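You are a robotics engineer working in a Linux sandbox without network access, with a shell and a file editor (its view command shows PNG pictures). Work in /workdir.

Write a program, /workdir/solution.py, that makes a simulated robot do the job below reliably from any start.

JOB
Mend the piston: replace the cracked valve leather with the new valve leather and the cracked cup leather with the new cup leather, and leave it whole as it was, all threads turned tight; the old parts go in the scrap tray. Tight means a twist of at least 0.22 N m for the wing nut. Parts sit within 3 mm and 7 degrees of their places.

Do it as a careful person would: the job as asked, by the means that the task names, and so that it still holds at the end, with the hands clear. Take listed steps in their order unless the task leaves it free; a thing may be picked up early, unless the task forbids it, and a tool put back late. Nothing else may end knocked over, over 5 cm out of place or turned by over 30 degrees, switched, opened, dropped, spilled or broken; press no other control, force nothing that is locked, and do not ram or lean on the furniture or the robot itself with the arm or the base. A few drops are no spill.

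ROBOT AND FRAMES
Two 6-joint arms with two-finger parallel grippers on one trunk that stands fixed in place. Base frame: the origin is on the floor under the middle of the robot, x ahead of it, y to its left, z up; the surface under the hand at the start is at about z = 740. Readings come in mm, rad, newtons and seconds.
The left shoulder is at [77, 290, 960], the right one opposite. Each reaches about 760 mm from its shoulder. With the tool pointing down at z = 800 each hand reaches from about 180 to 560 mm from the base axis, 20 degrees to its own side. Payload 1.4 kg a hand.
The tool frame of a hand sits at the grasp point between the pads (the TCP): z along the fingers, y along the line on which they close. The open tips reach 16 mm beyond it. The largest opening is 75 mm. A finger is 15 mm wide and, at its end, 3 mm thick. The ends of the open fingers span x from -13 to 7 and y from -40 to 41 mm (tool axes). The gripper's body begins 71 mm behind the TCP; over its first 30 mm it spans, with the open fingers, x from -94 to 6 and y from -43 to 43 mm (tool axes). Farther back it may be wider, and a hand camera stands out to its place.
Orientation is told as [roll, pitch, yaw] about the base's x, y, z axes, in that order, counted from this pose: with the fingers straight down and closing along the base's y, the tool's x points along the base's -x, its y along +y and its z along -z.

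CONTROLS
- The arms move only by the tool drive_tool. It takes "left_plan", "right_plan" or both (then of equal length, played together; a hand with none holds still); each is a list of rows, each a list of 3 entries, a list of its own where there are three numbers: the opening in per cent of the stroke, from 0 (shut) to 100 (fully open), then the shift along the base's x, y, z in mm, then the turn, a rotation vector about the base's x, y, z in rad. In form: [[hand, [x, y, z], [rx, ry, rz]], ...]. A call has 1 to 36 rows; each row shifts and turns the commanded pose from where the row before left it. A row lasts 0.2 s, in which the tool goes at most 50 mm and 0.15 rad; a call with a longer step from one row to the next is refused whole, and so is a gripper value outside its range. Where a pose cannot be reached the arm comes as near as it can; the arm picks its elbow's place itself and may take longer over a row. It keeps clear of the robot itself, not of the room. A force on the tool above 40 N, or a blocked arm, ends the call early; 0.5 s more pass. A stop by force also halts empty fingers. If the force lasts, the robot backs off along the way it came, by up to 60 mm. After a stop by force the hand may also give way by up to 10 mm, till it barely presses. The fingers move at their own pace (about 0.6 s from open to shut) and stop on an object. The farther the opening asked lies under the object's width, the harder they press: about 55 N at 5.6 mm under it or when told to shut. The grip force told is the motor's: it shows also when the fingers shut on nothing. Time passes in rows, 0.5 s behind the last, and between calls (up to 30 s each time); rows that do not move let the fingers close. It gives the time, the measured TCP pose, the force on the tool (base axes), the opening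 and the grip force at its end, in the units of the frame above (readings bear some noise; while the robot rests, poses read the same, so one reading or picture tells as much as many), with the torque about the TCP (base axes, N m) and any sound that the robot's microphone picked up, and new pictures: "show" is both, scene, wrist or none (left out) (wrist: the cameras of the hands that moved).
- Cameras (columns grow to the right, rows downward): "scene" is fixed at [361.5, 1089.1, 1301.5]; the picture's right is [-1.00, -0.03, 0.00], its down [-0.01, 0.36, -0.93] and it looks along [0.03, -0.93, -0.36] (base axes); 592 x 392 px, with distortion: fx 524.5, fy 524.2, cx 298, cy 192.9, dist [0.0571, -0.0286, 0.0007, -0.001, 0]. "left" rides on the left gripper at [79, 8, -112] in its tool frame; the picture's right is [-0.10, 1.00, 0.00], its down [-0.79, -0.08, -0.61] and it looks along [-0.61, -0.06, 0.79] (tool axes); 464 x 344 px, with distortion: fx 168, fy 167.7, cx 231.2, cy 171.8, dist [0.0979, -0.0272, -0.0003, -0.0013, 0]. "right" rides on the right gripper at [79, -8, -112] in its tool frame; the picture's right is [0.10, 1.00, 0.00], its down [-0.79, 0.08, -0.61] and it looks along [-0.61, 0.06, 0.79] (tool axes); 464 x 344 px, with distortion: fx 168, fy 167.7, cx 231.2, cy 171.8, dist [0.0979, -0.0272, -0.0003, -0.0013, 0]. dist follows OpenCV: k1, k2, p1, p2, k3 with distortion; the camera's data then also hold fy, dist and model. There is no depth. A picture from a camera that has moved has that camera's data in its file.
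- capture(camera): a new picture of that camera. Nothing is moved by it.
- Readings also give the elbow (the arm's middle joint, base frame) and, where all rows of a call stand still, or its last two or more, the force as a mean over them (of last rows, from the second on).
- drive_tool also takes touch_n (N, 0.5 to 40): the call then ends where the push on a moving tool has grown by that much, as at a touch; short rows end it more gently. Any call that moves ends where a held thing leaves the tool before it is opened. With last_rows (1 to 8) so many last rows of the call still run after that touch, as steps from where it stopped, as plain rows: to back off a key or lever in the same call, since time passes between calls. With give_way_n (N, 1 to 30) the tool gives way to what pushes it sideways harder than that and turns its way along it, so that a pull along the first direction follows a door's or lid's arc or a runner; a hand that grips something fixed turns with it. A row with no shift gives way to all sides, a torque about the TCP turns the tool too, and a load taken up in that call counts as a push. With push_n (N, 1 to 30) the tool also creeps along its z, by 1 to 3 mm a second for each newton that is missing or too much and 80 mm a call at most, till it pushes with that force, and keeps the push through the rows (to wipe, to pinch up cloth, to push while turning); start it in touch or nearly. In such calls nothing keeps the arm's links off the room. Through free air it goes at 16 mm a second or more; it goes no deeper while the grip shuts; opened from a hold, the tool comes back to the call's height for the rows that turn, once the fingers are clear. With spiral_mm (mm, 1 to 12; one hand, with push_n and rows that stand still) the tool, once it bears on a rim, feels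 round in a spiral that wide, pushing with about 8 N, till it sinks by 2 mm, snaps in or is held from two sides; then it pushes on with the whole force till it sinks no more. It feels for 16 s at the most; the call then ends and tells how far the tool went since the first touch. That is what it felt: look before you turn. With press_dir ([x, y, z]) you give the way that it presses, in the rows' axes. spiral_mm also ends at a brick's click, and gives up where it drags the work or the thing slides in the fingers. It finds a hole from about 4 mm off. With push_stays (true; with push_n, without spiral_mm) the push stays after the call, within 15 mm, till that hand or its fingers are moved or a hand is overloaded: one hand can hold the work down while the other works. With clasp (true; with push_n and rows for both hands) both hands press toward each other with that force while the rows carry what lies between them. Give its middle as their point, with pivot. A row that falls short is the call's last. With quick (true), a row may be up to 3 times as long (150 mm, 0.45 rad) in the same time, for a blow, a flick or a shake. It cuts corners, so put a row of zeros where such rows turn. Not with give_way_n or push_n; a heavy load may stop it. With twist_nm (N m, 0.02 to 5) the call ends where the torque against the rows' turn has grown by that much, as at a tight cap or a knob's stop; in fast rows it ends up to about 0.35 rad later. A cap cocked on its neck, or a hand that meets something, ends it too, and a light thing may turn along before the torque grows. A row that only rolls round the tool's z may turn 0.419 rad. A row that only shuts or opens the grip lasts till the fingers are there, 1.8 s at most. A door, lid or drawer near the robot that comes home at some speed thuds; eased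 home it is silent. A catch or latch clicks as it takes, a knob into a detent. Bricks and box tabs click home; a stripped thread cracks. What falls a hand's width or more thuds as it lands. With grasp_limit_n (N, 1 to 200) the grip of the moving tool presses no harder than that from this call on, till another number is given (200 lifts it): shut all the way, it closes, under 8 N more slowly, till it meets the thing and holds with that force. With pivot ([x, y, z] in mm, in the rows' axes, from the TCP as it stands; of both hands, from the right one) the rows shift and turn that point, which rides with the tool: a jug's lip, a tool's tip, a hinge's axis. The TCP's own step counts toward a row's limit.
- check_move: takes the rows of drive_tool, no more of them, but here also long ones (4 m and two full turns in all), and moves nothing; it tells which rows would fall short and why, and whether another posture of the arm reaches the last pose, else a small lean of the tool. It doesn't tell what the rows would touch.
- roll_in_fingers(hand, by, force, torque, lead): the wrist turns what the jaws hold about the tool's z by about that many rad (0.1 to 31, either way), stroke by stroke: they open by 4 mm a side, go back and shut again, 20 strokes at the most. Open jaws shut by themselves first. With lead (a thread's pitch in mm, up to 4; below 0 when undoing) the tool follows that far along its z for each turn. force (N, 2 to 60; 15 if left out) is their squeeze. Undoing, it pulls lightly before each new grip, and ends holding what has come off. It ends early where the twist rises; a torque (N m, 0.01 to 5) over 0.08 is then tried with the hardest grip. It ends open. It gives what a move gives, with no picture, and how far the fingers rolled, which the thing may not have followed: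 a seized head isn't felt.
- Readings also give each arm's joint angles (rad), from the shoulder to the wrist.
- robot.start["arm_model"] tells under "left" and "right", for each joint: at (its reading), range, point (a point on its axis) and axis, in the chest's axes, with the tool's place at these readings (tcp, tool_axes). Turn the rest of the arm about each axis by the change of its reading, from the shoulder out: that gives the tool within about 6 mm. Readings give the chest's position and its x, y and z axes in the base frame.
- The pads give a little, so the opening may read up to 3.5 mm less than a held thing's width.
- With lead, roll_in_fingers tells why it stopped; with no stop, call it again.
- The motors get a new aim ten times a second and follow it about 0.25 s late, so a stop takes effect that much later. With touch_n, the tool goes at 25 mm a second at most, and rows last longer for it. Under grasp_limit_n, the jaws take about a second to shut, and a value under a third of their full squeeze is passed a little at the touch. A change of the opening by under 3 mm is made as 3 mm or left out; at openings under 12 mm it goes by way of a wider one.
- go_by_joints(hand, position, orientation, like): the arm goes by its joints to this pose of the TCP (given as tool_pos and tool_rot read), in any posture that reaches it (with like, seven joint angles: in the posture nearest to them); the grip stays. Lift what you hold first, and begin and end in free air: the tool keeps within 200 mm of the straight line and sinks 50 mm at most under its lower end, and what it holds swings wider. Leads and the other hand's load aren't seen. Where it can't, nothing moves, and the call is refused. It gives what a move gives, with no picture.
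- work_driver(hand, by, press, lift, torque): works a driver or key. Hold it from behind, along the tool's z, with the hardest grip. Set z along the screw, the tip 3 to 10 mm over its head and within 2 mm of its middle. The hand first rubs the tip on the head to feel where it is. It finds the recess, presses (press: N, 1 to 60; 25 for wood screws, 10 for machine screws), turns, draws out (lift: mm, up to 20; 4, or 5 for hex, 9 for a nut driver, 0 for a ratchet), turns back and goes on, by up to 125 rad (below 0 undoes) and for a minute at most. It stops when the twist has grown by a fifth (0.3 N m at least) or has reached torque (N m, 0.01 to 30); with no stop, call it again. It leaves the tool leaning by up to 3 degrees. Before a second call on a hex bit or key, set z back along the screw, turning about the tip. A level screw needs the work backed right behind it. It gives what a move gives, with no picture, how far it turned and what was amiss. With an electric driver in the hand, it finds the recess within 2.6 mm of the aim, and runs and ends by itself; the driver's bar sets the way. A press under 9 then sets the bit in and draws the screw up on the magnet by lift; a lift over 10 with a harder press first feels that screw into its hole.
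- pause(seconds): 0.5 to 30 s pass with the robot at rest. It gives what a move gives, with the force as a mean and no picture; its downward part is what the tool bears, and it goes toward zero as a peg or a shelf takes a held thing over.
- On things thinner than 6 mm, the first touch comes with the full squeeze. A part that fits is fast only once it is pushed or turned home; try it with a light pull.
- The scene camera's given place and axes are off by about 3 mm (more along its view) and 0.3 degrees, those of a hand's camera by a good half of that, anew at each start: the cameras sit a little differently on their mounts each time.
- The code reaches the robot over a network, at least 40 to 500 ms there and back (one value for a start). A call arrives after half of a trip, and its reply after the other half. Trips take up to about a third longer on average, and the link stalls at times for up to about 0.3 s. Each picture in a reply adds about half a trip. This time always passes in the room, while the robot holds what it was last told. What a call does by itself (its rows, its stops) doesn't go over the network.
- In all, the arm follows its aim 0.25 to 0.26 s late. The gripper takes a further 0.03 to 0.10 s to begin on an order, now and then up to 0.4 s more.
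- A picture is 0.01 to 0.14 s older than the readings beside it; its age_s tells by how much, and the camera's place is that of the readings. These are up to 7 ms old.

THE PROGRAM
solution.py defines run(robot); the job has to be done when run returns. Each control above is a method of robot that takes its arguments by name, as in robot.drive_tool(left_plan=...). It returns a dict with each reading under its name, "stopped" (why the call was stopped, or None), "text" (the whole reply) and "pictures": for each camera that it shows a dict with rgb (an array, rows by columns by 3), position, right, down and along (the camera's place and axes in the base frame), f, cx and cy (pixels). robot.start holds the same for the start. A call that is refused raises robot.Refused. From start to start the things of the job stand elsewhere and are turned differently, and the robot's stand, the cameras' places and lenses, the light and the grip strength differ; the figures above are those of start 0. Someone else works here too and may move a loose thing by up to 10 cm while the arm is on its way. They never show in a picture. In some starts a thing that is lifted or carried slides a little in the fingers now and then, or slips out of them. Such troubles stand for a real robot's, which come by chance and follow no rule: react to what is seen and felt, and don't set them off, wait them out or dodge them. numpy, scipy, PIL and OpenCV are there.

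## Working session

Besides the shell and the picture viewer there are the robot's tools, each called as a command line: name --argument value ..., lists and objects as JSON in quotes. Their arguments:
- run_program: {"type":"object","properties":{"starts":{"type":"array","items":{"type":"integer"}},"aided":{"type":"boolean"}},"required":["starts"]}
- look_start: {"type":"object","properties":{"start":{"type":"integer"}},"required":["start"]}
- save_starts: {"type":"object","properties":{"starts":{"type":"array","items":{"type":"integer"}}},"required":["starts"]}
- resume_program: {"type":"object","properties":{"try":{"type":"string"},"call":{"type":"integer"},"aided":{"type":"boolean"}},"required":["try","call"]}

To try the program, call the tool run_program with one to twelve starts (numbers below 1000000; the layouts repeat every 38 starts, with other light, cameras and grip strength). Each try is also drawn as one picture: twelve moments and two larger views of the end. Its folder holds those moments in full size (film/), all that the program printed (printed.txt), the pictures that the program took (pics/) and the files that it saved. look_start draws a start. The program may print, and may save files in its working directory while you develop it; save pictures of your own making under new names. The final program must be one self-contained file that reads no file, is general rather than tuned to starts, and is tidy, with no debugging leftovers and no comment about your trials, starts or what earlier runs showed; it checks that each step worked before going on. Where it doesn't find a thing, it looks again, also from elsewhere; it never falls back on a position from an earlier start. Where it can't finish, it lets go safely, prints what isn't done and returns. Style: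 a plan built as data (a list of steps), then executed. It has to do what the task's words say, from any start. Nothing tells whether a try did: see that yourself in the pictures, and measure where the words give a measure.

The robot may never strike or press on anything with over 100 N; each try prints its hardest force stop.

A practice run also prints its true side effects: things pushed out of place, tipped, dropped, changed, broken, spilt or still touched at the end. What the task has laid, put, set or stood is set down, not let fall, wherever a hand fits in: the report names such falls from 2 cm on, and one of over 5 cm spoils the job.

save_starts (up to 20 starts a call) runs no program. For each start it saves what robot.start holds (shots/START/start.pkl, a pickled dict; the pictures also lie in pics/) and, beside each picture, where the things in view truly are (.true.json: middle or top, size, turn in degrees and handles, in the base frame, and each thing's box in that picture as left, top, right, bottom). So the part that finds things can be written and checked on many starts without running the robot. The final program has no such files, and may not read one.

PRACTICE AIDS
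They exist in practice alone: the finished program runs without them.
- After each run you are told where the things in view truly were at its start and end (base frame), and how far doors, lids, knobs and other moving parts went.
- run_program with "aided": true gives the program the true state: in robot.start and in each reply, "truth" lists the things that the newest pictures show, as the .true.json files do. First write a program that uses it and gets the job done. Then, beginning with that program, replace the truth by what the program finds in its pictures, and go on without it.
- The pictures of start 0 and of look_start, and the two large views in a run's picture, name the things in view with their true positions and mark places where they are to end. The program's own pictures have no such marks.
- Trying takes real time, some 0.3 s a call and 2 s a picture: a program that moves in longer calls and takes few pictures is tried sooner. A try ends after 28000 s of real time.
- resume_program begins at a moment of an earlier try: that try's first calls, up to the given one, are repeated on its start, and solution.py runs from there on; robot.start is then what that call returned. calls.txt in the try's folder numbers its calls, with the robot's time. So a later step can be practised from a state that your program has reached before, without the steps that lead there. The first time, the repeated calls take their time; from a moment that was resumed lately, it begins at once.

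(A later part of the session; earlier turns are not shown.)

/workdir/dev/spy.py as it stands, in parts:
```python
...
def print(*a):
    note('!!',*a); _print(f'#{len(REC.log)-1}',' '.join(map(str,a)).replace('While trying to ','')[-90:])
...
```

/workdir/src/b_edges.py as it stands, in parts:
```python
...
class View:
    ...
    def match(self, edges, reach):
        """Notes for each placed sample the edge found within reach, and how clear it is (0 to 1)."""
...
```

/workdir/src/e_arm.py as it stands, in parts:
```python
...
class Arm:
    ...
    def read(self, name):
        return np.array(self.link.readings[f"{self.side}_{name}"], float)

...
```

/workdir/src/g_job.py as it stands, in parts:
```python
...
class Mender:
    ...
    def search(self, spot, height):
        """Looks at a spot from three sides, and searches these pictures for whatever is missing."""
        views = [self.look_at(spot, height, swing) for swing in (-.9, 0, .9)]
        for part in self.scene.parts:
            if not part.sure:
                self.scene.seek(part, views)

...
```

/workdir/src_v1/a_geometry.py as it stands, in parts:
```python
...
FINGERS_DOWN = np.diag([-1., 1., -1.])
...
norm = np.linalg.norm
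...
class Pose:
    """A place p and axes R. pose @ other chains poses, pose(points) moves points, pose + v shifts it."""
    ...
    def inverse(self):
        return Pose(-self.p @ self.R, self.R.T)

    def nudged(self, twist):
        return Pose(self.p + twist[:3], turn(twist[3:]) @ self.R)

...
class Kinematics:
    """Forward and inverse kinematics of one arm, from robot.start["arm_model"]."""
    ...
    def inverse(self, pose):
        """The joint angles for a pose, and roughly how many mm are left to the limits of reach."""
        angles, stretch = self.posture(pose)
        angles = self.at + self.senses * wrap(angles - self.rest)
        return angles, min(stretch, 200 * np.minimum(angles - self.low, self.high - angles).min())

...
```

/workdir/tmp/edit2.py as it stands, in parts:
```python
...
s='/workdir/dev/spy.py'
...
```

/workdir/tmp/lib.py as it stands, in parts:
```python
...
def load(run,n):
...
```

run_program --starts '[0,2,4,6,7,8,9,14,15,22,27,30]' --aided true

```text
start 0: the program ran to its end; ended at 975 s after 446 calls; force stops 0; side effects: none; picture: runs/015_start0/film.png
truly, at the start (base frame, mm): new valve leather middle [352.0, 232.0, 772.0], turned -117.0 degrees; valve seat middle [435.0, -20.0, 783.0], turned -90.0 degrees; new cup leather middle [347.0, 124.0, 757.0], turned 123.0 degrees; wing nut middle [435.0, -20.0, 808.0], turned -90.0 degrees; cracked valve leather middle [435.0, -20.0, 772.0], turned -90.0 degrees; cracked cup leather middle [435.0, -20.0, 789.0], turned -90.0 degrees; scrap tray top [455.0, -205.0, 744.0], turned -90.0 degrees; peg board middle [389.0, 213.0, 759.0], turned -117.0 degrees; scrap tray middle [455.0, -205.0, 754.0], turned -90.0 degrees
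truly, at the end (base frame, mm): new valve leather middle [435.0, -19.0, 772.0], turned -42.0 degrees; valve seat middle [435.0, -20.0, 783.0], turned -93.0 degrees; new cup leather middle [436.0, -20.0, 789.0], turned 155.0 degrees; wing nut middle [435.0, -20.0, 808.0], turned -98.0 degrees; cracked valve leather middle [471.0, -237.0, 746.0], turned -159.0 degrees; cracked cup leather middle [443.0, -174.0, 751.0], turned -104.0 degrees; scrap tray top [455.0, -205.0, 744.0], turned -90.0 degrees; peg board middle [390.0, 213.0, 759.0], turned -117.0 degrees; scrap tray middle [455.0, -205.0, 754.0], turned -90.0 degrees
#246 put the new cup leather on the rod: the new cup leather does not go down to its place.
#281 put the new cup leather on the rod: the new cup leather does not go down to its place.
#446 The piston is mended.

start 2: the program ran to its end; ended at 863 s after 388 calls; force stops 0; side effects: none; picture: runs/015_start2/film.png
truly, at the start (base frame, mm): new valve leather middle [417.0, 148.0, 772.0], turned -102.0 degrees; valve seat middle [435.0, -70.0, 783.0], turned -90.0 degrees; new cup leather middle [355.0, 225.0, 747.0], turned -74.0 degrees; wing nut middle [435.0, -70.0, 808.0], turned -90.0 degrees; cracked valve leather middle [435.0, -70.0, 772.0], turned -90.0 degrees; cracked cup leather middle [435.0, -70.0, 789.0], turned -90.0 degrees; scrap tray top [455.0, -255.0, 744.0], turned -90.0 degrees; peg board middle [459.0, 139.0, 759.0], turned -102.0 degrees; scrap tray middle [455.0, -255.0, 754.0], turned -90.0 degrees; pump piston leaflet middle [691.0, -201.0, 873.0], turned -92.0 degrees
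truly, at the end (base frame, mm): new valve leather middle [435.0, -69.0, 772.0], turned -90.0 degrees; valve seat middle [436.0, -70.0, 783.0], turned -79.0 degrees; new cup leather middle [435.0, -69.0, 789.0], turned -72.0 degrees; wing nut middle [435.0, -70.0, 808.0], turned -93.0 degrees; cracked valve leather middle [437.0, -285.0, 746.0], turned -122.0 degrees; cracked cup leather middle [470.0, -225.0, 751.0], turned -91.0 degrees; scrap tray top [455.0, -255.0, 744.0], turned -90.0 degrees; scrap tray middle [455.0, -255.0, 754.0], turned -90.0 degrees; peg board middle [459.0, 139.0, 759.0], turned -102.0 degrees
#388 The piston is mended.

start 4: the program ran to its end; ended at 725 s after 325 calls; force stops 0; side effects: none; picture: runs/015_start4/film.png
truly, at the start (base frame, mm): new valve leather middle [468.0, 140.0, 772.0], turned -82.0 degrees; new cup leather middle [549.0, 18.0, 755.0], turned -1.0 degrees; wing nut middle [485.0, -70.0, 808.0], turned -90.0 degrees; cracked cup leather middle [485.0, -70.0, 789.0], turned -90.0 degrees; scrap tray top [505.0, -255.0, 744.0], turned -90.0 degrees; peg board middle [510.0, 147.0, 759.0], turned -82.0 degrees; scrap tray middle [505.0, -255.0, 754.0], turned -90.0 degrees
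truly, at the end (base frame, mm): new valve leather middle [418.0, -88.0, 742.0], turned -72.0 degrees; valve seat middle [334.0, 24.0, 749.0], turned -77.0 degrees; new cup leather middle [548.0, 18.0, 755.0], turned -1.0 degrees; wing nut middle [373.0, -38.0, 752.0], turned -136.0 degrees; cracked valve leather middle [496.0, -286.0, 746.0], turned -107.0 degrees; cracked cup leather middle [521.0, -225.0, 751.0], turned -95.0 degrees; scrap tray top [505.0, -256.0, 744.0], turned -90.0 degrees; scrap tray middle [505.0, -256.0, 754.0], turned -90.0 degrees; peg board middle [510.0, 146.0, 759.0], turned -82.0 degrees
#60 take off the wing nut: the fingers did not close on the wing nut.
#228 put the new valve leather on the rod: the new valve leather does not go down to its place.
#256 put the new valve leather on the rod: the right hand is held off its place.
#269 put the new valve leather on the rod: the right hand is held off its place.
#289 put the new valve leather on the rod: the right hand is held off its place.
#302 put the new valve leather on the rod: the right hand is held off its place.
#307 put the new valve leather on the rod: the right hand is held off its place.
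#312 put the new valve leather on the rod: the right hand is held off its place.
#317 put the new valve leather on the rod: the right hand is held off its place.
#322 put the new valve leather on the rod: the right hand is held off its place.
#325 n the wing nut tight; see that the cracked leathers lie in the tray; draw the hands clear.

start 6: the program ran to its end; ended at 1006 s after 426 calls; force stops 0; side effects: none; picture: runs/015_start6/film.png
truly, at the start (base frame, mm): new valve leather middle [562.0, 188.0, 772.0], turned -93.0 degrees; valve seat middle [485.0, -20.0, 783.0], turned -90.0 degrees; new cup leather middle [409.0, 14.0, 747.0], turned -164.0 degrees; wing nut middle [485.0, -20.0, 808.0], turned -90.0 degrees; cracked valve leather middle [485.0, -20.0, 772.0], turned -90.0 degrees; cracked cup leather middle [485.0, -20.0, 789.0], turned -90.0 degrees; scrap tray top [505.0, -205.0, 744.0], turned -90.0 degrees; scrap tray middle [505.0, -205.0, 754.0], turned -90.0 degrees
truly, at the end (base frame, mm): new valve leather middle [486.0, -20.0, 772.0], turned -133.0 degrees; valve seat middle [485.0, -20.0, 783.0], turned -77.0 degrees; new cup leather middle [486.0, -20.0, 789.0], turned -170.0 degrees; wing nut middle [485.0, -20.0, 808.0], turned -151.0 degrees; cracked valve leather middle [494.0, -237.0, 746.0], turned -84.0 degrees; cracked cup leather middle [520.0, -175.0, 751.0], turned -96.0 degrees; scrap tray top [505.0, -205.0, 744.0], turned -90.0 degrees; scrap tray middle [505.0, -205.0, 754.0], turned -90.0 degrees; peg board middle [604.0, 186.0, 759.0], turned -93.0 degrees
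#80 take off the wing nut: the fingers did not close on the wing nut.
#132 take off the wing nut: the fingers did not close on the wing nut.
#151 take off the wing nut: the wing nut does not go down to its place.
#156 take off the wing nut: the wing nut does not go down to its place.
#426 The piston is mended.

start 7: the program ran to its end; ended at 901 s after 402 calls; force stops 0; side effects: none; picture: runs/015_start7/film.png
truly, at the start (base frame, mm): new valve leather middle [343.0, 175.0, 772.0], turned -112.0 degrees; valve seat middle [435.0, -70.0, 783.0], turned -90.0 degrees; new cup leather middle [333.0, 33.0, 755.0], turned -5.0 degrees; wing nut middle [435.0, -70.0, 808.0], turned -90.0 degrees; cracked valve leather middle [435.0, -70.0, 772.0], turned -90.0 degrees; cracked cup leather middle [435.0, -70.0, 789.0], turned -90.0 degrees; scrap tray top [455.0, -255.0, 744.0], turned -90.0 degrees; peg board middle [382.0, 160.0, 759.0], turned -112.0 degrees; scrap tray middle [455.0, -255.0, 754.0], turned -90.0 degrees; pump piston leaflet middle [681.0, -49.0, 873.0], turned -82.0 degrees
truly, at the end (base frame, mm): new valve leather middle [435.0, -70.0, 772.0], turned -148.0 degrees; valve seat middle [435.0, -70.0, 783.0], turned -77.0 degrees; new cup leather middle [435.0, -70.0, 789.0], turned 18.0 degrees; wing nut middle [435.0, -70.0, 808.0], turned -101.0 degrees; cracked valve leather middle [469.0, -226.0, 746.0], turned -98.0 degrees; cracked cup leather middle [442.0, -288.0, 751.0], turned -117.0 degrees; scrap tray top [455.0, -255.0, 744.0], turned -90.0 degrees; scrap tray middle [455.0, -255.0, 754.0], turned -90.0 degrees; peg board middle [382.0, 159.0, 759.0], turned -112.0 degrees
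#402 The piston is mended.

start 8: the program ran to its end; ended at 1083 s after 478 calls; force stops 0; side effects: none; picture: runs/015_start8/film.png
truly, at the start (base frame, mm): new valve leather middle [576.0, 225.0, 772.0], turned -102.0 degrees; valve seat middle [485.0, 30.0, 783.0], turned -90.0 degrees; new cup leather middle [391.0, 240.0, 747.0], turned 103.0 degrees; wing nut middle [485.0, 30.0, 808.0], turned -90.0 degrees; cracked valve leather middle [485.0, 30.0, 772.0], turned -90.0 degrees; cracked cup leather middle [485.0, 30.0, 789.0], turned -90.0 degrees; scrap tray top [505.0, -155.0, 744.0], turned -90.0 degrees; scrap tray middle [505.0, -155.0, 754.0], turned -90.0 degrees; peg board middle [617.0, 216.0, 759.0], turned -102.0 degrees
truly, at the end (base frame, mm): new valve leather middle [486.0, 30.0, 772.0], turned -85.0 degrees; new cup leather middle [485.0, 30.0, 789.0], turned 109.0 degrees; wing nut middle [485.0, 30.0, 808.0], turned -37.0 degrees; cracked valve leather middle [521.0, -183.0, 746.0], turned -157.0 degrees; cracked cup leather middle [492.0, -124.0, 751.0], turned -113.0 degrees; scrap tray top [505.0, -155.0, 744.0], turned -90.0 degrees; scrap tray middle [505.0, -155.0, 754.0], turned -90.0 degrees; peg board middle [617.0, 216.0, 759.0], turned -102.0 degrees
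#56 take off the wing nut: the fingers did not close on the wing nut.
#140 take off the wing nut: the wing nut does not go down to its place.
#145 take off the wing nut: the wing nut does not go down to its place.
#240 put the new valve leather on the rod: the new valve leather does not go down to its place.
#436 turn the wing nut tight: the fingers did not close on the wing nut.
#478 The piston is mended.

start 9: the program ran to its end; ended at 608 s after 280 calls; force stops 0; side effects: none; picture: runs/015_start9/film.png
truly, at the start (base frame, mm): new valve leather middle [365.0, 136.0, 772.0], turned -85.0 degrees; valve seat middle [435.0, -70.0, 783.0], turned -90.0 degrees; new cup leather middle [530.0, -62.0, 747.0], turned 142.0 degrees; wing nut middle [435.0, -70.0, 808.0], turned -90.0 degrees; cracked valve leather middle [435.0, -70.0, 772.0], turned -90.0 degrees; cracked cup leather middle [435.0, -70.0, 789.0], turned -90.0 degrees; scrap tray top [455.0, -255.0, 744.0], turned -90.0 degrees; peg board middle [408.0, 140.0, 759.0], turned -85.0 degrees; scrap tray middle [455.0, -255.0, 754.0], turned -90.0 degrees
truly, at the end (base frame, mm): new valve leather middle [435.0, -69.0, 772.0], turned -153.0 degrees; valve seat middle [331.0, -141.0, 749.0], turned -90.0 degrees; new cup leather middle [530.0, -62.0, 747.0], turned 142.0 degrees; wing nut middle [339.0, -57.0, 752.0], turned -133.0 degrees; cracked valve leather middle [440.0, -286.0, 746.0], turned -125.0 degrees; cracked cup leather middle [471.0, -225.0, 751.0], turned -93.0 degrees; scrap tray top [455.0, -255.0, 744.0], turned -90.0 degrees; scrap tray middle [455.0, -255.0, 754.0], turned -90.0 degrees; peg board middle [408.0, 140.0, 759.0], turned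 -85.0 degrees
#129 take off the wing nut: the wing nut does not go down to its place.
#229 put the valve seat back: the right hand is held off its place.
#242 put the valve seat back: the right hand is held off its place.
#247 put the valve seat back: the right hand is held off its place.
#252 put the valve seat back: the right hand is held off its place.
#257 put the valve seat back: the right hand is held off its place.
#262 put the valve seat back: the right hand is held off its place.
#267 put the valve seat back: the right hand is held off its place.
#272 put the valve seat back: the right hand is held off its place.
#277 put the valve seat back: the right hand is held off its place.
#280 n the wing nut tight; see that the cracked leathers lie in the tray; draw the hands clear.

start 14: the program ran to its end; ended at 1068 s after 453 calls; force stops 0; side effects: none; picture: runs/015_start14/film.png
truly, at the start (base frame, mm): new valve leather middle [306.0, 186.0, 772.0], turned -95.0 degrees; valve seat middle [435.0, -20.0, 783.0], turned -90.0 degrees; new cup leather middle [265.0, 257.0, 755.0], turned 177.0 degrees; wing nut middle [435.0, -20.0, 808.0], turned -90.0 degrees; cracked valve leather middle [435.0, -20.0, 772.0], turned -90.0 degrees; cracked cup leather middle [435.0, -20.0, 789.0], turned -90.0 degrees; scrap tray top [455.0, -205.0, 744.0], turned -90.0 degrees; peg board middle [349.0, 182.0, 759.0], turned -95.0 degrees; scrap tray middle [455.0, -205.0, 754.0], turned -90.0 degrees
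truly, at the end (base frame, mm): new valve leather middle [436.0, -20.0, 772.0], turned -82.0 degrees; valve seat middle [435.0, -20.0, 783.0], turned -120.0 degrees; new cup leather middle [436.0, -20.0, 789.0], turned 160.0 degrees; wing nut middle [435.0, -20.0, 808.0], turned -108.0 degrees; cracked valve leather middle [469.0, -235.0, 746.0], turned -169.0 degrees; cracked cup leather middle [444.0, -175.0, 751.0], turned -90.0 degrees; scrap tray top [455.0, -205.0, 744.0], turned -90.0 degrees; peg board middle [349.0, 182.0, 759.0], turned -95.0 degrees; scrap tray middle [455.0, -205.0, 754.0], turned -90.0 degrees
#289 put the new cup leather on the rod: the new cup leather does not go down to its place.
#292 put the new cup leather on the rod: the new cup leather cannot be put down as planned.
#453 The piston is mended.

start 15: the program ran to its end; ended at 660 s after 298 calls; force stops 0; side effects: none; picture: runs/015_start15/film.png
truly, at the start (base frame, mm): new valve leather middle [535.0, 212.0, 772.0], turned -78.0 degrees; valve seat middle [485.0, 30.0, 783.0], turned -90.0 degrees; new cup leather middle [652.0, 76.0, 747.0], turned 64.0 degrees; wing nut middle [485.0, 30.0, 808.0], turned -90.0 degrees; cracked valve leather middle [485.0, 30.0, 772.0], turned -90.0 degrees; cracked cup leather middle [485.0, 30.0, 789.0], turned -90.0 degrees; scrap tray top [505.0, -155.0, 744.0], turned -90.0 degrees; scrap tray middle [505.0, -155.0, 754.0], turned -90.0 degrees; peg board middle [577.0, 221.0, 759.0], turned -78.0 degrees
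truly, at the end (base frame, mm): new valve leather middle [485.0, 30.0, 772.0], turned -45.0 degrees; valve seat middle [486.0, 29.0, 783.0], turned -83.0 degrees; new cup leather middle [652.0, 76.0, 747.0], turned 64.0 degrees; wing nut middle [364.0, 21.0, 752.0], turned -46.0 degrees; cracked valve leather middle [491.0, -187.0, 746.0], turned -117.0 degrees; cracked cup leather middle [521.0, -126.0, 751.0], turned -112.0 degrees; scrap tray top [505.0, -155.0, 744.0], turned -90.0 degrees; scrap tray middle [505.0, -155.0, 754.0], turned -90.0 degrees; peg board middle [576.0, 221.0, 759.0], turned -78.0 degrees
#245 put the new cup leather on the rod: the new cup leather cannot be taken as planned.
#246 put the new cup leather on the rod: no hand can get at the new cup leather.
#253 put the new cup leather on the rod: no hand can get at the new cup leather.
#260 put the new cup leather on the rod: no hand can get at the new cup leather.
#267 put the new cup leather on the rod: no hand can get at the new cup leather.
#274 put the new cup leather on the rod: no hand can get at the new cup leather.
#281 put the new cup leather on the rod: no hand can get at the new cup leather.
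#288 put the new cup leather on the rod: no hand can get at the new cup leather.
#295 put the new cup leather on the rod: no hand can get at the new cup leather.
#298 n the wing nut tight; see that the cracked leathers lie in the tray; draw the hands clear.

start 22: the program ran to its end; ended at 780 s after 371 calls; force stops 0; side effects: none; picture: runs/015_start22/film.png
truly, at the start (base frame, mm): new valve leather middle [451.0, 158.0, 772.0], turned -91.0 degrees; new cup leather middle [334.0, 142.0, 747.0], turned 80.0 degrees; wing nut middle [435.0, -20.0, 808.0], turned -90.0 degrees; cracked cup leather middle [435.0, -20.0, 789.0], turned -90.0 degrees; scrap tray top [455.0, -205.0, 744.0], turned -90.0 degrees; peg board middle [493.0, 157.0, 759.0], turned -91.0 degrees; scrap tray middle [455.0, -205.0, 754.0], turned -90.0 degrees
truly, at the end (base frame, mm): new valve leather middle [435.0, -20.0, 772.0], turned -94.0 degrees; valve seat middle [435.0, -20.0, 783.0], turned -101.0 degrees; new cup leather middle [435.0, -20.0, 789.0], turned 63.0 degrees; wing nut middle [435.0, -20.0, 808.0], turned -95.0 degrees; cracked valve leather middle [443.0, -238.0, 746.0], turned -104.0 degrees; cracked cup leather middle [469.0, -176.0, 751.0], turned -81.0 degrees; scrap tray top [455.0, -205.0, 744.0], turned -90.0 degrees; scrap tray middle [455.0, -205.0, 754.0], turned -90.0 degrees; peg board middle [493.0, 157.0, 759.0], turned -91.0 degrees
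#110 take off the wing nut: the wing nut slipped out of the fingers.
#371 The piston is mended.

start 27: the program ran to its end; ended at 813 s after 330 calls; force stops 0; side effects: none; picture: runs/015_start27/film.png
truly, at the start (base frame, mm): new valve leather middle [597.0, 232.0, 772.0], turned -93.0 degrees; valve seat middle [485.0, 80.0, 783.0], turned -90.0 degrees; new cup leather middle [391.0, 149.0, 747.0], turned 59.0 degrees; wing nut middle [485.0, 80.0, 808.0], turned -90.0 degrees; cracked valve leather middle [485.0, 80.0, 772.0], turned -90.0 degrees; cracked cup leather middle [485.0, 80.0, 789.0], turned -90.0 degrees; scrap tray top [505.0, -105.0, 744.0], turned -90.0 degrees; scrap tray middle [505.0, -105.0, 754.0], turned -90.0 degrees; peg board middle [639.0, 229.0, 759.0], turned -93.0 degrees
truly, at the end (base frame, mm): new valve leather middle [485.0, 80.0, 772.0], turned -110.0 degrees; valve seat middle [299.0, 17.0, 749.0], turned -119.0 degrees; new cup leather middle [391.0, 149.0, 747.0], turned 59.0 degrees; wing nut middle [373.0, 42.0, 752.0], turned -44.0 degrees; cracked valve leather middle [493.0, -73.0, 746.0], turned -112.0 degrees; cracked cup leather middle [522.0, -137.0, 751.0], turned -173.0 degrees; scrap tray top [505.0, -105.0, 744.0], turned -90.0 degrees; scrap tray middle [505.0, -105.0, 754.0], turned -90.0 degrees
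#233 put the valve seat back: the left hand is held off its place.
#261 put the valve seat back: the left hand is held off its place.
#289 put the valve seat back: the left hand is held off its place.
#302 put the valve seat back: the left hand is held off its place.
#307 put the valve seat back: the left hand is held off its place.
#312 put the valve seat back: the left hand is held off its place.
#317 put the valve seat back: the left hand is held off its place.
#322 put the valve seat back: the left hand is held off its place.
#327 put the valve seat back: the left hand is held off its place.
#330 n the wing nut tight; see that the cracked leathers lie in the tray; draw the hands clear.

start 30: the program ran to its end; ended at 886 s after 398 calls; force stops 0; side effects: none; picture: runs/015_start30/film.png
truly, at the start (base frame, mm): new valve leather middle [378.0, 66.0, 772.0], turned -71.0 degrees; valve seat middle [435.0, -120.0, 783.0], turned -90.0 degrees; new cup leather middle [476.0, -44.0, 755.0], turned 103.0 degrees; wing nut middle [435.0, -120.0, 808.0], turned -90.0 degrees; cracked valve leather middle [435.0, -120.0, 772.0], turned -90.0 degrees; cracked cup leather middle [435.0, -120.0, 789.0], turned -90.0 degrees; scrap tray top [455.0, -305.0, 744.0], turned -90.0 degrees; peg board middle [418.0, 80.0, 759.0], turned -71.0 degrees; scrap tray middle [455.0, -305.0, 754.0], turned -90.0 degrees
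truly, at the end (base frame, mm): new valve leather middle [436.0, -120.0, 772.0], turned -33.0 degrees; valve seat middle [434.0, -120.0, 783.0], turned -119.0 degrees; new cup leather middle [435.0, -121.0, 789.0], turned 105.0 degrees; wing nut middle [435.0, -120.0, 808.0], turned -96.0 degrees; cracked valve leather middle [442.0, -336.0, 746.0], turned -119.0 degrees; cracked cup leather middle [469.0, -275.0, 751.0], turned -90.0 degrees; scrap tray top [455.0, -305.0, 744.0], turned -90.0 degrees; scrap tray middle [455.0, -305.0, 754.0], turned -90.0 degrees; peg board middle [418.0, 79.0, 759.0], turned -71.0 degrees
#221 put the valve seat back: the valve seat does not go down to its place.
#398 The piston is mended.
```

```bash
cd /workdir; cat > dev/n.sh <<'EOF'
#!/bin/bash
# n.sh run from to
awk -v a=$2 -v b=$3 '{ if (match($0,/^   #[0-9]+/)) n=substr($0,5,RLENGTH-4)+0; if (n>=a && n<=b && $0 !~ /capture/) print }' /workdir/runs/$1/notes.txt | sed "s/\[('stops so far.*//; s/{'grasp_limit_n': \([0-9.]*\)}/lim\1/" | cut -c1-${W:-200}
EOF
chmod +x dev/n.sh; dev/n.sh 015_start9 219 243; echo; dev/n.sh 015_start27 225 236
```

```text
   #219 t471.4 r 12r g67 d[-1.9 -0.6 -1.4] rz0.00  -> [337.3, -129.4, 759.3] F [-0.5, 0.3, 5.3] Tz 0.0 w 66.9 0.0  
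   #220 t474.4 r 12r g67 d[-1.4 -0.7 -1.4] rz0.00  -> [336.6, -128.4, 759.1] F [0.8, 0.0, 7.1] Tz 0.0 w 66.9 0.1  
   #221 t477.4 r 12r g67 d[-0.8 -1.3 -1.2] rz-0.00  -> [337.0, -128.8, 758.9] F [-0.1, -0.2, 6.5] Tz 0.06 w 66.9 0.1  
   #222 t480.5 r 12r g67 d[-1.1 -1.  -1.1] rz0.00  -> [337.2, -129.7, 759.0] F [-0.8, 0.7, 8.2] Tz 0.04 w 66.9 0.0  
   #223 t481.9 r 1r g0 d[0. 0. 0.] rz0.00 lim40.0 -> [337.2, -129.9, 759.1] F [-1.2, -0.2, 7.0] Tz -0.03 w 48.4 40.6  
 CLASP 48.4 40.6 ([337.0, -141.0, 749.0], -83.0, 0, [740.0, 758.0])
   #224 t484.1 r 8r g0 d[ 0.6 -0.7 14.3] rz-0.00  -> [329.4, -135.4, 760.1] F [-1.4, 0.1, 0.3] Tz -0.03 w 48.4 40.8  
  L225 r seat* 0.65(-3,1,0) st 0.92 tr 0.74 bd 0.99
 PUT rod_spots [ 4.07  0.53 18.38] [-0.15 -0.   -0.99]
   #226 t487.8 r 13r g0 d[98.9 69.3 76.1] rz-0.03  -> [427.6, -68.2, 834.7] F [-1.6, -0.6, -1.2] Tz 0.02 w 48.4 40.7  
  G227 r seat* 0.67(-0,1,-1) st 0.93 tr 0.80 bd 0.66 nut 0.61(0,2,0)
   #228 t489.0 r 1r g0 d[-0.4  2.3 -0.4] rz-0.03  -> [427.1, -65.9, 834.6] F [0.4, -0.2, -1.0] Tz 0.0 w 48.4 40.6  
   #229 t492.0 r 12r g0 d[ 0.2 -0.  -7.7] rz-0.00  -> [428.5, -64.1, 831.6] F [0.3, 0.9, 0.8] Tz -0.02 w 48.4 41.3  
!! While trying to put the valve seat back: the right hand is held off its place.
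   #230 t494.3 r 8r g0 d[-7.5 -5.8  7.9] rz0.00  -> [420.5, -70.8, 832.2] F [-3.3, -2.8, -2.2] Tz -0.04 w 48.4 40.8  
 PUT table_spots [ 4.04  0.5  18.36] [-0.15 -0.   -0.99]
   #231 t497.7 r 12r g0 d[-86.2 -60.8 -76.1] rz-0.00  -> [333.4, -129.0, 760.8] F [1.7, 1.6, -1.4] Tz 0.04 w 48.4 40.4  
  G232 r seat* 0.67(-3,2,-0) st 0.90 tr 0.83 bd 0.98
   #233 t498.9 r 1r g0 d[-0.5 -1.   0.5] rz-0.07  -> [332.9, -130.5, 760.0] F [-0.7, -1.4, 1.7] Tz 0.04 w 48.4 41.0  
   #234 t501.5 r 10r g0 d[  0.4   0.1 -16.6] rz-0.00  -> [332.8, -130.5, 757.8] F [-3.2, -0.9, 10.1] Tz 0.0 w 48.4 41.3  
 LETGO lag 1.3 ([331.0, -141.0, 749.0], -90.0, 0, [740.0, 758.0])
   #235 t502.6 r 1r g60 d[0. 0. 0.] rz0.00 lim200 -> [331.2, -126.5, 758.4] F [-3.2, 2.3, 9.4] Tz -0.02 w 60.1 0.1  
   #236 t506.2 r 15r g60 d[-11.3  -0.9  32.7] rz0.01  -> [322.3, -133.1, 775.9] F [0.9, 0.7, -0.3] Tz 0.02 w 60.5 0.0  
   #237 t507.2 r 1r g75 d[0. 0. 0.] rz0.00 lim200 -> [321.1, -133.8, 776.0] F [-0.2, -2.0, -1.1] Tz -0.01 w 75.0 0.1  
  G238 r st 0.89 tr 0.96 bd 0.99
  verify seat sure True (-2,2,-0)T0/0
 TAKE valve seat right yaw 0.52 pitch 0.15 slack 18 cost 0.3 [ 319.36 -143.41  758.38] ([331.0, -141.0, 749.0], -90.0, 0, [740.0, 758.0])
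   #239 t510.1 r 3r g67 d[-1.3 -3.4 -0.1] rz0.12  -> [321.2, -136.4, 776.0] F [0.7, 0.4, -0.6] Tz 0.02 w 67.1 0.1  
  G240 r st 0.94 tr 0.94 bd 0.99 seat 0.70(-1,2,-0)
   #241 t511.2 r 1r g67 d[-0.   0.5  0. ] rz0.00  -> [321.2, -136.4, 776.0] F [0.9, 0.7, 0.2] Tz -0.02 w 67.1 0.1  
   #242 t515.6 r 19r g67 d[  0.5   0.3 -31.3] rz-0.00  -> [322.4, -134.8, 757.9] F [-0.8, -0.3, 11.2] Tz 0.05 w 66.9 0.0  
!! While trying to put the valve seat back: the right hand is held off its place.
   #243 t519.1 r 14r g67 d[-8.  -5.7 30.4] rz0.01  -> [312.1, -142.2, 775.0] F [-0.7, -0.5, 0.5] Tz 0.01 w 67.1 0.1  
 TAKE valve seat right yaw 0.52 pitch 0.15 slack 18 cost 0.3 [ 319.4  -143.39  758.39] ([331.0, -141.0, 749.0], -90.0, 0, [740.0, 758.0])

   #225 t559.5 l 12r g67 d[-1.   0.7 -1. ] rz-0.00  -> [310.4, -13.6, 762.9] F [-1.0, -0.1, 2.6] Tz -0.01 w 66.9 0.1  
   #226 t562.7 l 12r g67 d[-0.9  0.7 -0.9] rz0.00  -> [309.3, -14.1, 762.8] F [-1.4, 2.1, 4.8] Tz 0.0 w 67.0 0.1  
   #227 t564.8 l 1r g0 d[0. 0. 0.] rz0.00 lim40.0 -> [308.9, -14.5, 762.9] F [-0.1, 0.4, 2.0] Tz -0.02 w 48.0 34.3  
 CLASP 48.0 34.3 ([314.0, -2.0, 749.0], -127.0, 0, [740.0, 758.0])
   #228 t567.2 l 8r g0 d[-0.1 -0.7 14.4] rz-0.00  -> [304.6, -6.2, 767.1] F [-1.6, 0.7, -1.4] Tz 0.0 w 48.0 35.3  
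  L229 l seat* 0.64(-0,-4,0)T2/2 st 0.76 bd 0.89 nut 0.70(1,-2,0)
 PUT rod_spots [ 5.06 -0.35 18.74] [-0.3   0.   -0.95]
   #230 t571.5 l 14r g0 d[174.4  88.1  75.4] rz0.27  -> [478.7, 79.1, 844.4] F [-0.9, 0.5, -2.2] Tz 0.03 w 48.0 34.6  
  G231 l seat* 0.70(0,-1,-1) st 0.92 tr 0.72 bd 0.47 nut 0.73(0,-1,0)
   #232 t573.1 l 1r g0 d[ 0.8  0.3 -1.5] rz-0.02  -> [479.1, 79.3, 842.7] F [-3.3, 2.0, -1.0] Tz 0.03 w 48.0 34.7  
   #233 t576.3 l 12r g0 d[ 0.1 -0.  -7.8] rz-0.00  -> [480.2, 78.4, 833.2] F [0.1, 1.0, -1.3] Tz -0.01 w 48.0 35.2  
!! While trying to put the valve seat back: the left hand is held off its place.
   #234 t578.5 l 7r g0 d[-4.2  4.6  8.1] rz0.00  -> [473.7, 83.5, 838.7] F [-0.9, 0.4, -2.7] Tz -0.03 w 48.0 34.4  
 PUT table_spots [ 5.03 -0.47 18.7 ] [-0.3   0.   -0.95]
   #235 t582.4 l 14r g0 d[-168.1  -92.   -75.1] rz-0.26  -> [307.7, -7.7, 769.4] F [-0.4, -0.9, -0.2] Tz 0.02 w 48.0 35.1  
  G236 l seat* 0.64(-1,-3,1) st 0.75 bd 0.88 nut 0.73(0,-2,0)
```

```bash
cd /workdir; W=170 dev/n.sh 015_start9 214 218; echo; W=170 dev/n.sh 015_start4 216 229; echo; W=170 dev/n.sh 015_start8 230 241;  echo; W=170 dev/n.sh 015_start30 212 222
```

```text
   #214 t458.9 r 19r g67 d[  0.5   0.4 -31.4] rz0.00  -> [338.2, -129.2, 759.8] F [-0.1, -0.8, 1.1] Tz 0.03 w 66.9 0.2  
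   #215 t462.0 r 12r g67 d[-1.5 -0.8 -1.7] rz0.00  -> [337.8, -129.2, 759.7] F [-1.1, -0.1, 3.2] Tz -0.01 w 66.9 0.0  
   #216 t465.0 r 12r g67 d[-1.2 -0.8 -1.6] rz0.00  -> [337.6, -129.5, 759.5] F [-0.5, -0.3, 4.0] Tz 0.0 w 66.9 0.0  
   #217 t468.0 r 12r g67 d[-1.  -0.6 -1.5] rz0.00  -> [337.7, -129.6, 759.3] F [-0.9, -0.9, 4.6] Tz -0.04 w 66.9 0.0  
  G218 r st 0.81 tr 0.87 bd 0.98 seat 0.66(-3,2,-0)

   #216 t475.7 r 15r g0 d[  20.1 -215.2   35.1] rz-0.16  -> [480.7, -66.9, 845.6] F [4.7, 4.0, -0.8] Tz -0.03 w 46.5 22.2  
  G217 r nval* 0.53(-1,-1,1) st 0.91 tr 0.88 bd 0.85 nut 0.69(-0,2,0)
   #218 t476.8 r 1r g0 d[ 1.2 -1.  -1.4] rz0.01  -> [480.7, -67.2, 845.1] F [-1.2, -0.2, -1.0] Tz 0.01 w 46.5 22.4  
   #219 t479.8 r 12r g0 d[ 0.   0.1 -8.1] rz0.00  -> [484.1, -66.8, 839.8] F [-0.1, -0.2, 0.7] Tz 0.04 w 46.5 22.7  
  G220 r nval* 0.55(-1,-1,0) st 0.91 tr 0.87 bd 0.86 nut 0.59(-0,2,0)
   #221 t483.0 r 12r g0 d[-1.   1.5 -1.3] rz0.01  -> [482.3, -65.7, 837.0] F [-0.8, 0.0, -0.2] Tz 0.0 w 46.5 22.5  
   #222 t486.0 r 12r g0 d[0.8 0.5 1.1] rz0.00  -> [484.4, -64.5, 839.9] F [0.6, 0.3, 0.5] Tz 0.02 w 46.5 22.4  
   #223 t489.0 r 12r g0 d[-0.7 -0.3 -0.9] rz-0.00  -> [482.2, -65.4, 836.7] F [-0.4, -0.7, 0.3] Tz 0.01 w 46.5 21.8  
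   #224 t492.0 r 12r g0 d[0.8 0.3 1.3] rz0.00  -> [484.3, -65.5, 839.0] F [0.1, 0.2, 0.6] Tz -0.01 w 46.5 22.6  
   #225 t496.4 r 19r g0 d[ -0.2   0.3 -14.3] rz0.00  -> [486.7, -63.0, 831.2] F [0.0, 0.7, 1.5] Tz -0.03 w 46.5 22.6  
   #226 t503.2 r 31r g0 d[ 0.  -0.  -0.1] rz0.00  -> [486.7, -62.9, 831.1] F [-0.7, 0.5, 1.4] Tz 0.03 w 46.5 22.8  
   #227 t510.4 r 33r g0 d[ 0. -0. -0.] rz0.00  -> [488.6, -62.3, 831.4] F [0.3, -0.6, 0.9] Tz -0.01 w 46.5 22.4  
   #228 t517.7 r 33r g0 d[ 0. -0. -0.] rz0.00  -> [488.2, -63.2, 831.1] F [0.2, -0.6, 1.1] Tz 0.02 w 46.5 22.1  
!! While trying to put the new valve leather on the rod: the new valve leather does not go down to its place.
   #229 t520.6 r 12r g0 d[ 4.9  1.7 23.8] rz-0.00  -> [486.8, -64.0, 846.4] F [-0.2, -0.6, 0.4] Tz 0.01 w 46.5 22.5  
 PUT table_spots [ 5.24  0.41 11.83] [-0.56 -0.   -0.83]

   #230 t523.3 l 1r g0 d[-0.2 -2.5  1.7] rz-0.03  -> [486.8, 27.7, 842.7] F [-0.6, 0.2, 0.3] Tz 0.02 w 45.8 21.0  
   #231 t526.3 l 12r g0 d[ 0.  0. -8.] rz-0.00  -> [487.0, 27.8, 833.4] F [-0.8, 0.8, 0.4] Tz -0.01 w 45.8 21.3  
  G232 l nval* 0.55(-5,0,3) st 0.89 tr 0.92 bd 0.89
   #233 t529.6 l 12r g0 d[ 0.3  0.6 -0.5] rz-0.02  -> [487.6, 27.4, 832.5] F [0.7, -1.0, 0.0] Tz -0.04 w 45.8 20.6  
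   #234 t532.6 l 12r g0 d[-0.3  0.3  0.1] rz-0.00  -> [486.6, 29.0, 832.1] F [0.2, 0.1, -0.6] Tz -0.02 w 45.8 20.6  
   #235 t535.6 l 12r g0 d[ 0.1 -0.3  0.2] rz-0.00  -> [488.9, 28.3, 835.7] F [4.9, -3.9, -0.8] Tz 0.04 w 45.8 20.8  
   #236 t538.6 l 12r g0 d[-1.4 -0.  -2.1] rz-0.00  -> [486.2, 28.1, 832.2] F [0.0, 0.3, 0.3] Tz 0.0 w 45.8 20.9  
   #237 t542.8 l 18r g0 d[  0.3  -0.  -13.8] rz0.00  -> [489.0, 25.7, 826.7] F [0.0, 0.2, 2.8] Tz -0.04 w 45.8 21.1  
   #238 t549.7 l 31r g0 d[-0.1 -0.  -0. ] rz-0.00  -> [490.3, 25.3, 826.7] F [-0.2, 0.0, 2.7] Tz 0.0 w 45.8 21.1  
   #239 t556.9 l 33r g0 d[-0. -0. -0.] rz-0.00  -> [491.3, 24.4, 826.7] F [-1.6, -0.1, 2.6] Tz -0.01 w 45.8 21.6  
   #240 t564.1 l 33r g0 d[-0. -0. -0.] rz-0.00  -> [492.9, 22.8, 826.8] F [0.5, -0.1, 1.7] Tz -0.02 w 45.8 21.2  
!! While trying to put the new valve leather on the rod: the new valve leather does not go down to its place.
   #241 t567.4 l 13r g0 d[ 6.  -5.3 27.9] rz-0.00  -> [491.6, 23.3, 843.8] F [0.8, -0.4, -1.0] Tz 0.0 w 45.8 20.7  
 PUT table_spots [ 6.71 -0.07 10.82] [-0.57  0.   -0.82]

   #212 t473.9 r 1r g0 d[ 1.5 -0.5 -0.1] rz-0.06  -> [432.8, -116.7, 845.2] F [-2.4, -1.2, -1.5] Tz 0.04 w 48.1 32.6  
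   #213 t477.0 r 12r g0 d[-0.   0.2 -7.7] rz0.00  -> [433.7, -116.8, 836.2] F [-0.6, -0.6, -1.6] Tz -0.02 w 48.1 33.3  
   #214 t480.3 r 12r g0 d[0.8 0.6 3.1] rz-0.00  -> [433.8, -116.3, 837.1] F [1.3, 0.1, -1.9] Tz -0.05 w 48.1 32.7  
   #215 t483.4 r 12r g0 d[0.7 0.3 2.4] rz0.00  -> [433.5, -115.8, 838.3] F [-0.5, -0.1, -2.0] Tz 0.01 w 48.1 32.5  
  G216 r seat* 0.71(-0,0,-1) st 0.92 tr 0.83 bd 0.74
   #217 t487.0 r 12r g0 d[1.  0.7 0.8] rz-0.08  -> [435.2, -115.1, 841.5] F [-1.3, 0.2, -1.9] Tz 0.01 w 48.1 32.4  
   #218 t490.1 r 12r g0 d[-0.3 -0.  -1.2] rz0.00  -> [434.6, -115.4, 840.3] F [-1.0, 0.3, -1.6] Tz 0.04 w 48.1 32.9  
   #219 t494.6 r 19r g0 d[  0.2   0.2 -14.3] rz-0.00  -> [437.4, -114.7, 829.8] F [-1.1, 0.0, 0.1] Tz -0.03 w 48.1 32.7  
   #220 t498.5 r 16r g0 d[  0.3   0.1 -34. ] rz-0.00  -> [437.7, -113.9, 827.5] F [-1.6, -1.6, 14.3] Tz 0.03 w 48.1 32.9  
   #221 t505.4 r 31r g0 d[-0. -0. -0.] rz-0.00  -> [437.8, -114.0, 827.3] F [-1.2, -0.7, 14.5] Tz 0.03 w 48.1 32.4  
!! While trying to put the valve seat back: the valve seat does not go down to its place.
   #222 t510.7 r 23r g0 d[ 2.5  0.9 57.1] rz0.01  -> [438.9, -114.3, 848.2] F [2.7, 0.2, -1.6] Tz 0.05 w 48.1 32.7  
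 PUT table_spots [ 1.97  0.16 18.88] [-0.14 -0.   -0.99]
```

```bash
cd /workdir; cat > tmp/ins.py <<'EOF'
import re,glob,sys,numpy as np
np.set_printoptions(precision=1,suppress=True,linewidth=200,sign=' ',floatmode='fixed')
for f in sorted(glob.glob(f'runs/{sys.argv[1]}_*/notes.txt')):
    L=open(f).read().split('\n')
    for i,l in enumerate(L):
        if l.startswith(' PUT rod_spots'):
            seg=[]
            for m in L[i+1:]:
                seg.append(m)
                if m.startswith((' LETGO','!!')): break
            moves=[(m.split()[2],int(m.split()[3][:-1]),np.array(re.search(r'd\[(.*?)\]',m).group(1).split(),float),np.array(eval(re.search(r'-> (\[.*?\])',m).group(1)))) for m in seg if m.startswith('   #') and 'capture' not in m]
            G=[re.search(r'(\w+\* \S+)',m).group(1) for m in seg if re.match(r'  [GL]\d',m) and '*' in m]
            k=next((j for j,m in enumerate(moves) if j>2 and m[1]>=17 and m[2][2]<-12),None)
            if k is None: continue
            side=moves[0][0]; b=moves[k][3][:2]-(77,290 if side=='l' else -290); b/=np.linalg.norm(b); R=np.array([[b[0],b[1],0],[-b[1],b[0],0],[0,0,1]])
            ax=np.array(re.findall(r'\[(.*?)\]',l)[1].split(),float)
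            print(f[9:-10].ljust(8),side,f'p{-ax[0]:.2f}',G[-1].ljust(28),'in',R@(moves[k][3]-moves[k-1][3]-moves[k][2]),'end',R@(moves[-1][3]-moves[k-1][3]-sum(m[2] for m in moves[k:])),len(moves)-k,'OK' if 'LETGO' in seg[-1] else 'FAIL')
EOF
python3 tmp/ins.py 015
```

```text
start0   l p0.43 nval* 0.53(1,0,-0)           in [-0.1 -0.2 -0.1] end [ 0.9  0.2  1.7] 2 OK
start0   r p0.30 seat* 0.73(0,1,-1)           in [ 1.2  0.4  0.6] end [ 1.0  0.3  2.9] 2 OK
start0   l p0.44 ncup* 0.51(0,-1,0)           in [ 3.3  0.7  4.5] end [ 11.3   0.7  17.2] 3 FAIL
start0   r p0.30 ncup* 0.68(1,0,-1)           in [ 2.8 -1.0  3.8] end [ 6.8 -1.6 17.9] 3 FAIL
start0   r p0.30 ncup* 0.75(-0,-0,-1)         in [-0.6 -1.4 -0.1] end [-0.4 -0.6  0.8] 2 OK
start0   r p0.29 nut* 0.63(-0,2,-3)           in [-0.3  0.2  2.7] end [ 0.3  1.2  0.3] 2 OK
start14  l p0.28 nval* 0.64(-1,0,1)           in [ 2.4  0.9  6.6] end [ 0.0  0.6  3.7] 5 OK
start14  r p0.29 seat* 0.76(-1,0,0)           in [ 0.6 -0.6  2.3] end [ 0.5 -0.4  4.0] 2 OK
start14  r p0.71 ncup* 0.51(6,2,-2)T1/3       in [ 3.0  0.5  3.7] end [13.7 -0.7 17.8] 3 FAIL
start14  l p0.44 ncup* 0.54(1,-1,-0)          in [ 1.7  0.4  4.1] end [ 1.5  0.9  3.3] 2 OK
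start14  r p0.29 nut* 0.58(-1,1,-1)           in [-0.2  0.0  0.7] end [-0.1  0.6  0.3] 2 OK
start15  l p0.43 nval* 0.87(1,-1,-1)          in [ 0.7  0.3 -0.3] end [ 1.1 -1.0  1.8] 2 OK
start15  l p0.30 seat* 0.78(-0,-0,0)          in [-0.3  0.3  1.3] end [ 0.2  0.1  2.0] 2 OK
start2   l p0.43 nval* 0.71(-1,0,-0)          in [ 3.0  1.2  6.0] end [ 1.5 -0.3  3.9] 3 OK
start2   r p0.14 seat* 0.70(0,1,-1)           in [ 1.4  0.3  1.0] end [ 1.1  1.3  2.6] 2 OK
start2   l p0.43 ncup* 0.56(-1,-0,1)          in [ 3.5 -0.9  5.9] end [-0.0  0.4  4.9] 3 OK
start2   r p0.29 nut* 0.62(0,2,-3)            in [ 0.5  0.3  1.5] end [ 0.2  0.7 -0.1] 2 OK
start22  l p0.43 nval* 0.66(-0,-1,-1)         in [ 0.8 -0.1  1.0] end [ 1.0 -1.0  3.2] 2 OK
start22  l p0.29 seat* 0.74(-0,-1,-0)         in [ 0.6  0.4  0.2] end [ 0.1 -0.2  1.8] 2 OK
start22  l p0.30 ncup* 0.71(1,-0,-0)          in [ 0.1  0.1 -1.7] end [ 0.4  0.9  1.2] 2 OK
start22  r p0.56 nut* 0.61(-1,0,0)            in [-0.2  0.1  0.0] end [-0.1 -0.3  2.3] 2 OK
start27  l p0.56 nval* 0.49(3,-1,-1)          in [ 1.7 -0.2  4.0] end [ 1.8  0.7  4.2] 2 OK
start30  r p0.29 nval* 0.50(-0,1,-1)          in [ 0.1  0.2  0.9] end [-0.1 -0.4  0.7] 2 OK
start30  r p0.14 seat* 0.71(-0,0,-1)          in [ 2.6 -0.7  3.8] end [ 2.9 -0.2 35.3] 3 FAIL
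start30  r p0.15 seat* 0.69(0,0,-0)           in [-0.0 -0.1 -0.1] end [-0.1 -0.6  2.0] 2 OK
start30  r p0.20 ncup* 0.45(1,-1,-2)T0/3      in [ 0.7  0.4  1.6] end [ 0.2  0.7  1.3] 2 OK
start30  r p0.29 nut* 0.58(-1,2,-3)           in [ 0.4  0.1  2.9] end [ 0.1  0.5  4.5] 2 OK
start4   r p0.56 nval* 0.55(-1,-1,0)          in [ 3.3  0.7  6.5] end [ 4.6 -0.2  6.5] 4 FAIL
start6   l p0.56 nval* 0.67(-0,-0,0)          in [ 0.3 -0.2  2.2] end [-0.1 -0.5  1.0] 2 OK
start6   l p0.30 seat* 0.73(0,-1,-1)          in [-0.3 -0.5  0.7] end [ 0.6 -1.6  4.1] 2 OK
start6   r p0.43 ncup* 0.30(2,1,-1)           in [ 1.1 -1.0  4.6] end [ 0.7 -0.5  2.2] 2 OK
start6   r p0.42 nut* 0.70(2,2,-2)            in [ 1.4 -0.0  4.7] end [ 2.1  0.1  4.5] 2 OK
start7   r p0.43 nval* 0.57(2,1,-2)           in [ 1.1  0.6 -0.2] end [ 0.8  0.7  1.8] 2 OK
start7   r p0.30 seat* 0.73(0,1,-1)           in [-0.4  0.3  1.3] end [ 0.8  0.2  2.2] 2 OK
start7   r p0.15 ncup* 0.55(-1,1,-2)          in [-0.3  0.9  1.2] end [-0.5  1.0  1.1] 2 OK
start7   r p0.28 nut* 0.58(0,0,-1)            in [ 0.2 -0.5  1.5] end [ 0.2 -0.1  2.5] 2 OK
start8   l p0.56 nval* 0.55(-5,0,3)           in [ 3.4 -0.7  8.3] end [ 8.3 -1.0  8.4] 4 FAIL
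start8   l p0.43 nval* 0.68(-1,0,2)           in [ 2.6  0.5  6.7] end [-0.7  0.5  3.4] 4 OK
start8   l p0.30 seat* 0.73(-1,-0,-0)         in [-0.5  0.2 -0.2] end [-0.1 -0.2  2.4] 2 OK
start8   l p0.30 ncup* 0.31(-2,0,-0)          in [-1.0 -1.7  3.0] end [-1.4 -0.1  2.4] 2 OK
start8   l p0.43 nut* 0.64(-1,-0,1)           in [ 0.4  0.0  1.6] end [ 0.4  0.1  2.4] 2 OK
start9   r p0.43 nval* 0.42(2,0,-1)           in [ 0.7  0.0  0.4] end [ 0.6  0.3  2.2] 2 OK
```

```bash
cd /workdir; cat > tmp/fric.py <<'EOF'
import os; os.environ['OMP_NUM_THREADS']='1'
import pickle,sys,glob
exec(open('src/a_geometry.py').read())
np.set_printoptions(precision=1,suppress=True,linewidth=200,sign=' ',floatmode='fixed')
out={}
for f in sorted(glob.glob(f'runs/{sys.argv[1]}_*/log.pkl')):
    L=pickle.load(open(f,'rb')); s=L[0][2]
    for side in ('left','right'):
        K=Kinematics(s['arm_model'][side],np.array(s['chest position']))
        rd=lambda o: Pose(o[side+'_tool_pos'],Rotation.from_euler('xyz',o[side+'_tool_rot']).as_matrix()@FINGERS_DOWN)
        cmd=rd(s); D=[]
        for n,(name,k,o) in enumerate(L):
            if name!='drive_tool' or side+'_plan' not in k: continue
            if o['stopped'] or any('out of reach' in key for key in o): break
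            qs=[K.inverse(cmd)[0]]
            for r in k[side+'_plan']: cmd=cmd.nudged(np.r_[r[1],r[2]]); qs.append(K.inverse(cmd)[0])
            D.append((n,np.array(qs),K.inverse(rd(o))[0],o[side+'_grip_width'],o[side+'_ft_force'],o[side+'_tool_pos']))
        out[f[9:-8],side]=D
    del L
pickle.dump(out,open(f'tmp/fric{sys.argv[1]}.pkl','wb'))
EOF
python3 tmp/fric.py 015; cat > tmp/fric2.py <<'EOF'
import pickle,numpy as np,sys
np.set_printoptions(precision=1,suppress=True,linewidth=200,sign=' ',floatmode='fixed')
out=pickle.load(open('tmp/fric015.pkl','rb'))
for key,D in out.items():
    plain=[(np.sign(q[-1]-q[-2])*(abs(q[-1]-q[-3])>.03)*(np.sign(q[-1]-q[-2])==np.sign(q[-2]-q[-3])),r-q[-1]) for n,q,r,w,F,p in D if len(q)>5 and w>20 and np.all(np.sum(np.diff(np.sign(np.diff(q,axis=0)),axis=0)!=0,0)<6)]
    st=[(n,r-q[-1]) for n,q,r,w,F,p in D if len(q)==13 and p[2]>790 and np.sum(np.diff(np.sign(np.diff(q[:,0])))!=0)>8]
    if len(st)<8: continue
    S=np.array([p[0] for p in plain]); E=np.array([p[1] for p in plain])
    band=[(np.median(E[S[:,j]<0,j])-np.median(E[S[:,j]>0,j]))/2 for j in range(6)]
    d=np.array([b[1]-a[1] for a,b in zip(st,st[1:]) if b[0]==a[0]+1])
    print(key[0].ljust(8),key[1][0],len(D),'band',np.array(band)*1e3,'mean',np.mean([s[1] for s in st],0)*1e3,'diff sd',d.std(0)*1e3,len(d))
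EOF
python3 tmp/fric2.py 2>/dev/null
```

```text
start0   r 284 band [ nan  8.1  7.8  6.1  4.3  3.7] mean [ -2.1  11.0 -18.6   9.4   1.2  -0.5] diff sd [ 1.7  1.8  5.8  4.4  1.6  2.5] 23
start14  l 66 band [ 2.4  nan  0.7  1.3  nan  5.3] mean [-0.9  3.2  0.6  1.5 -0.1  2.6] diff sd [ 2.1  2.2  3.3  3.6  2.1  1.0] 4
start14  r 274 band [ 4.3  4.3 -3.8  7.0  3.5  3.8] mean [  2.4   1.2 -20.4  21.4   1.2   0.5] diff sd [ 1.6  2.4  4.1  3.9  2.3  1.9] 31
start15  l 185 band [  nan   9.8  13.5   7.9   2.6   2.8] mean [ 0.9  0.3 10.5 -5.1  0.1  1.0] diff sd [ 0.9  3.9  8.2  6.1  2.3  2.1] 13
start2   l 54 band [ nan  1.5  8.0  nan  nan  4.8] mean [-0.6 -2.9  3.4  2.7 -1.1  1.6] diff sd [ 1.4  4.1  9.5  8.2  2.2  2.2] 6
start2   r 241 band [ nan  nan  6.4  7.5  4.8  3.9] mean [-1.7 -1.6 11.1 -5.7  2.8 -0.4] diff sd [ 1.6  2.3  6.7  5.4  2.7  3.1] 20
start22  l 62 band [ nan  nan  2.9  0.2  nan  nan] mean [ 0.0  6.2  2.5  0.6  7.3  0.2] diff sd [ 2.5  4.0  8.2  6.6  4.1  3.4] 6
start22  r 77 band [ nan  6.0 -0.1  1.3  1.7  3.5] mean [ 1.1 -0.4 -0.1  0.5  1.6  2.0] diff sd [ 0.0  0.0  0.0  0.0  0.0  0.0] 1
start27  l 218 band [  nan   8.7  10.4   8.6   nan   3.8] mean [ 2.9 -2.0  2.6  0.1  1.1  2.2] diff sd [ 1.2  3.7  7.9  5.8  2.6  1.7] 7
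start30  r 286 band [ nan  nan  2.3  3.1  0.3  7.1] mean [ 0.3  3.3 -9.5  7.4 -1.2  4.7] diff sd [ 1.6  1.1  2.7  2.9  1.7  1.4] 13
start4   r 243 band [ nan  1.9  3.6  5.0  2.5  5.2] mean [ 1.0 -6.3  9.4 -2.7  0.6 -0.7] diff sd [ 1.6  2.1  7.1  5.8  3.0  2.4] 21
start6   r 270 band [ 3.1 10.4  2.9  1.9  3.8 -3.0] mean [ -3.8  -8.8   9.5   2.7  -2.0 -13.5] diff sd [ 1.8  2.5  6.5  6.2  1.9  2.3] 22
start7   r 281 band [ 2.6  nan  4.9  6.0  2.8  2.2] mean [-1.2 -7.0 14.0 -5.4  0.7 -1.2] diff sd [ 1.6  1.8  3.9  4.0  2.6  2.8] 22
start8   l 332 band [ nan  5.3  8.8  7.8  5.0  4.0] mean [-2.8  6.2  7.8 -9.7 -0.4 -0.1] diff sd [ 1.6  3.6  9.2  6.8  2.6  2.9] 42
start9   r 198 band [ 5.3  nan  3.6  5.7  2.1  8.6] mean [ -4.2 -11.0  10.9  -2.7   1.2  -8.7] diff sd [ 0.4  1.0  2.7  3.0  3.4  1.7] 5
```

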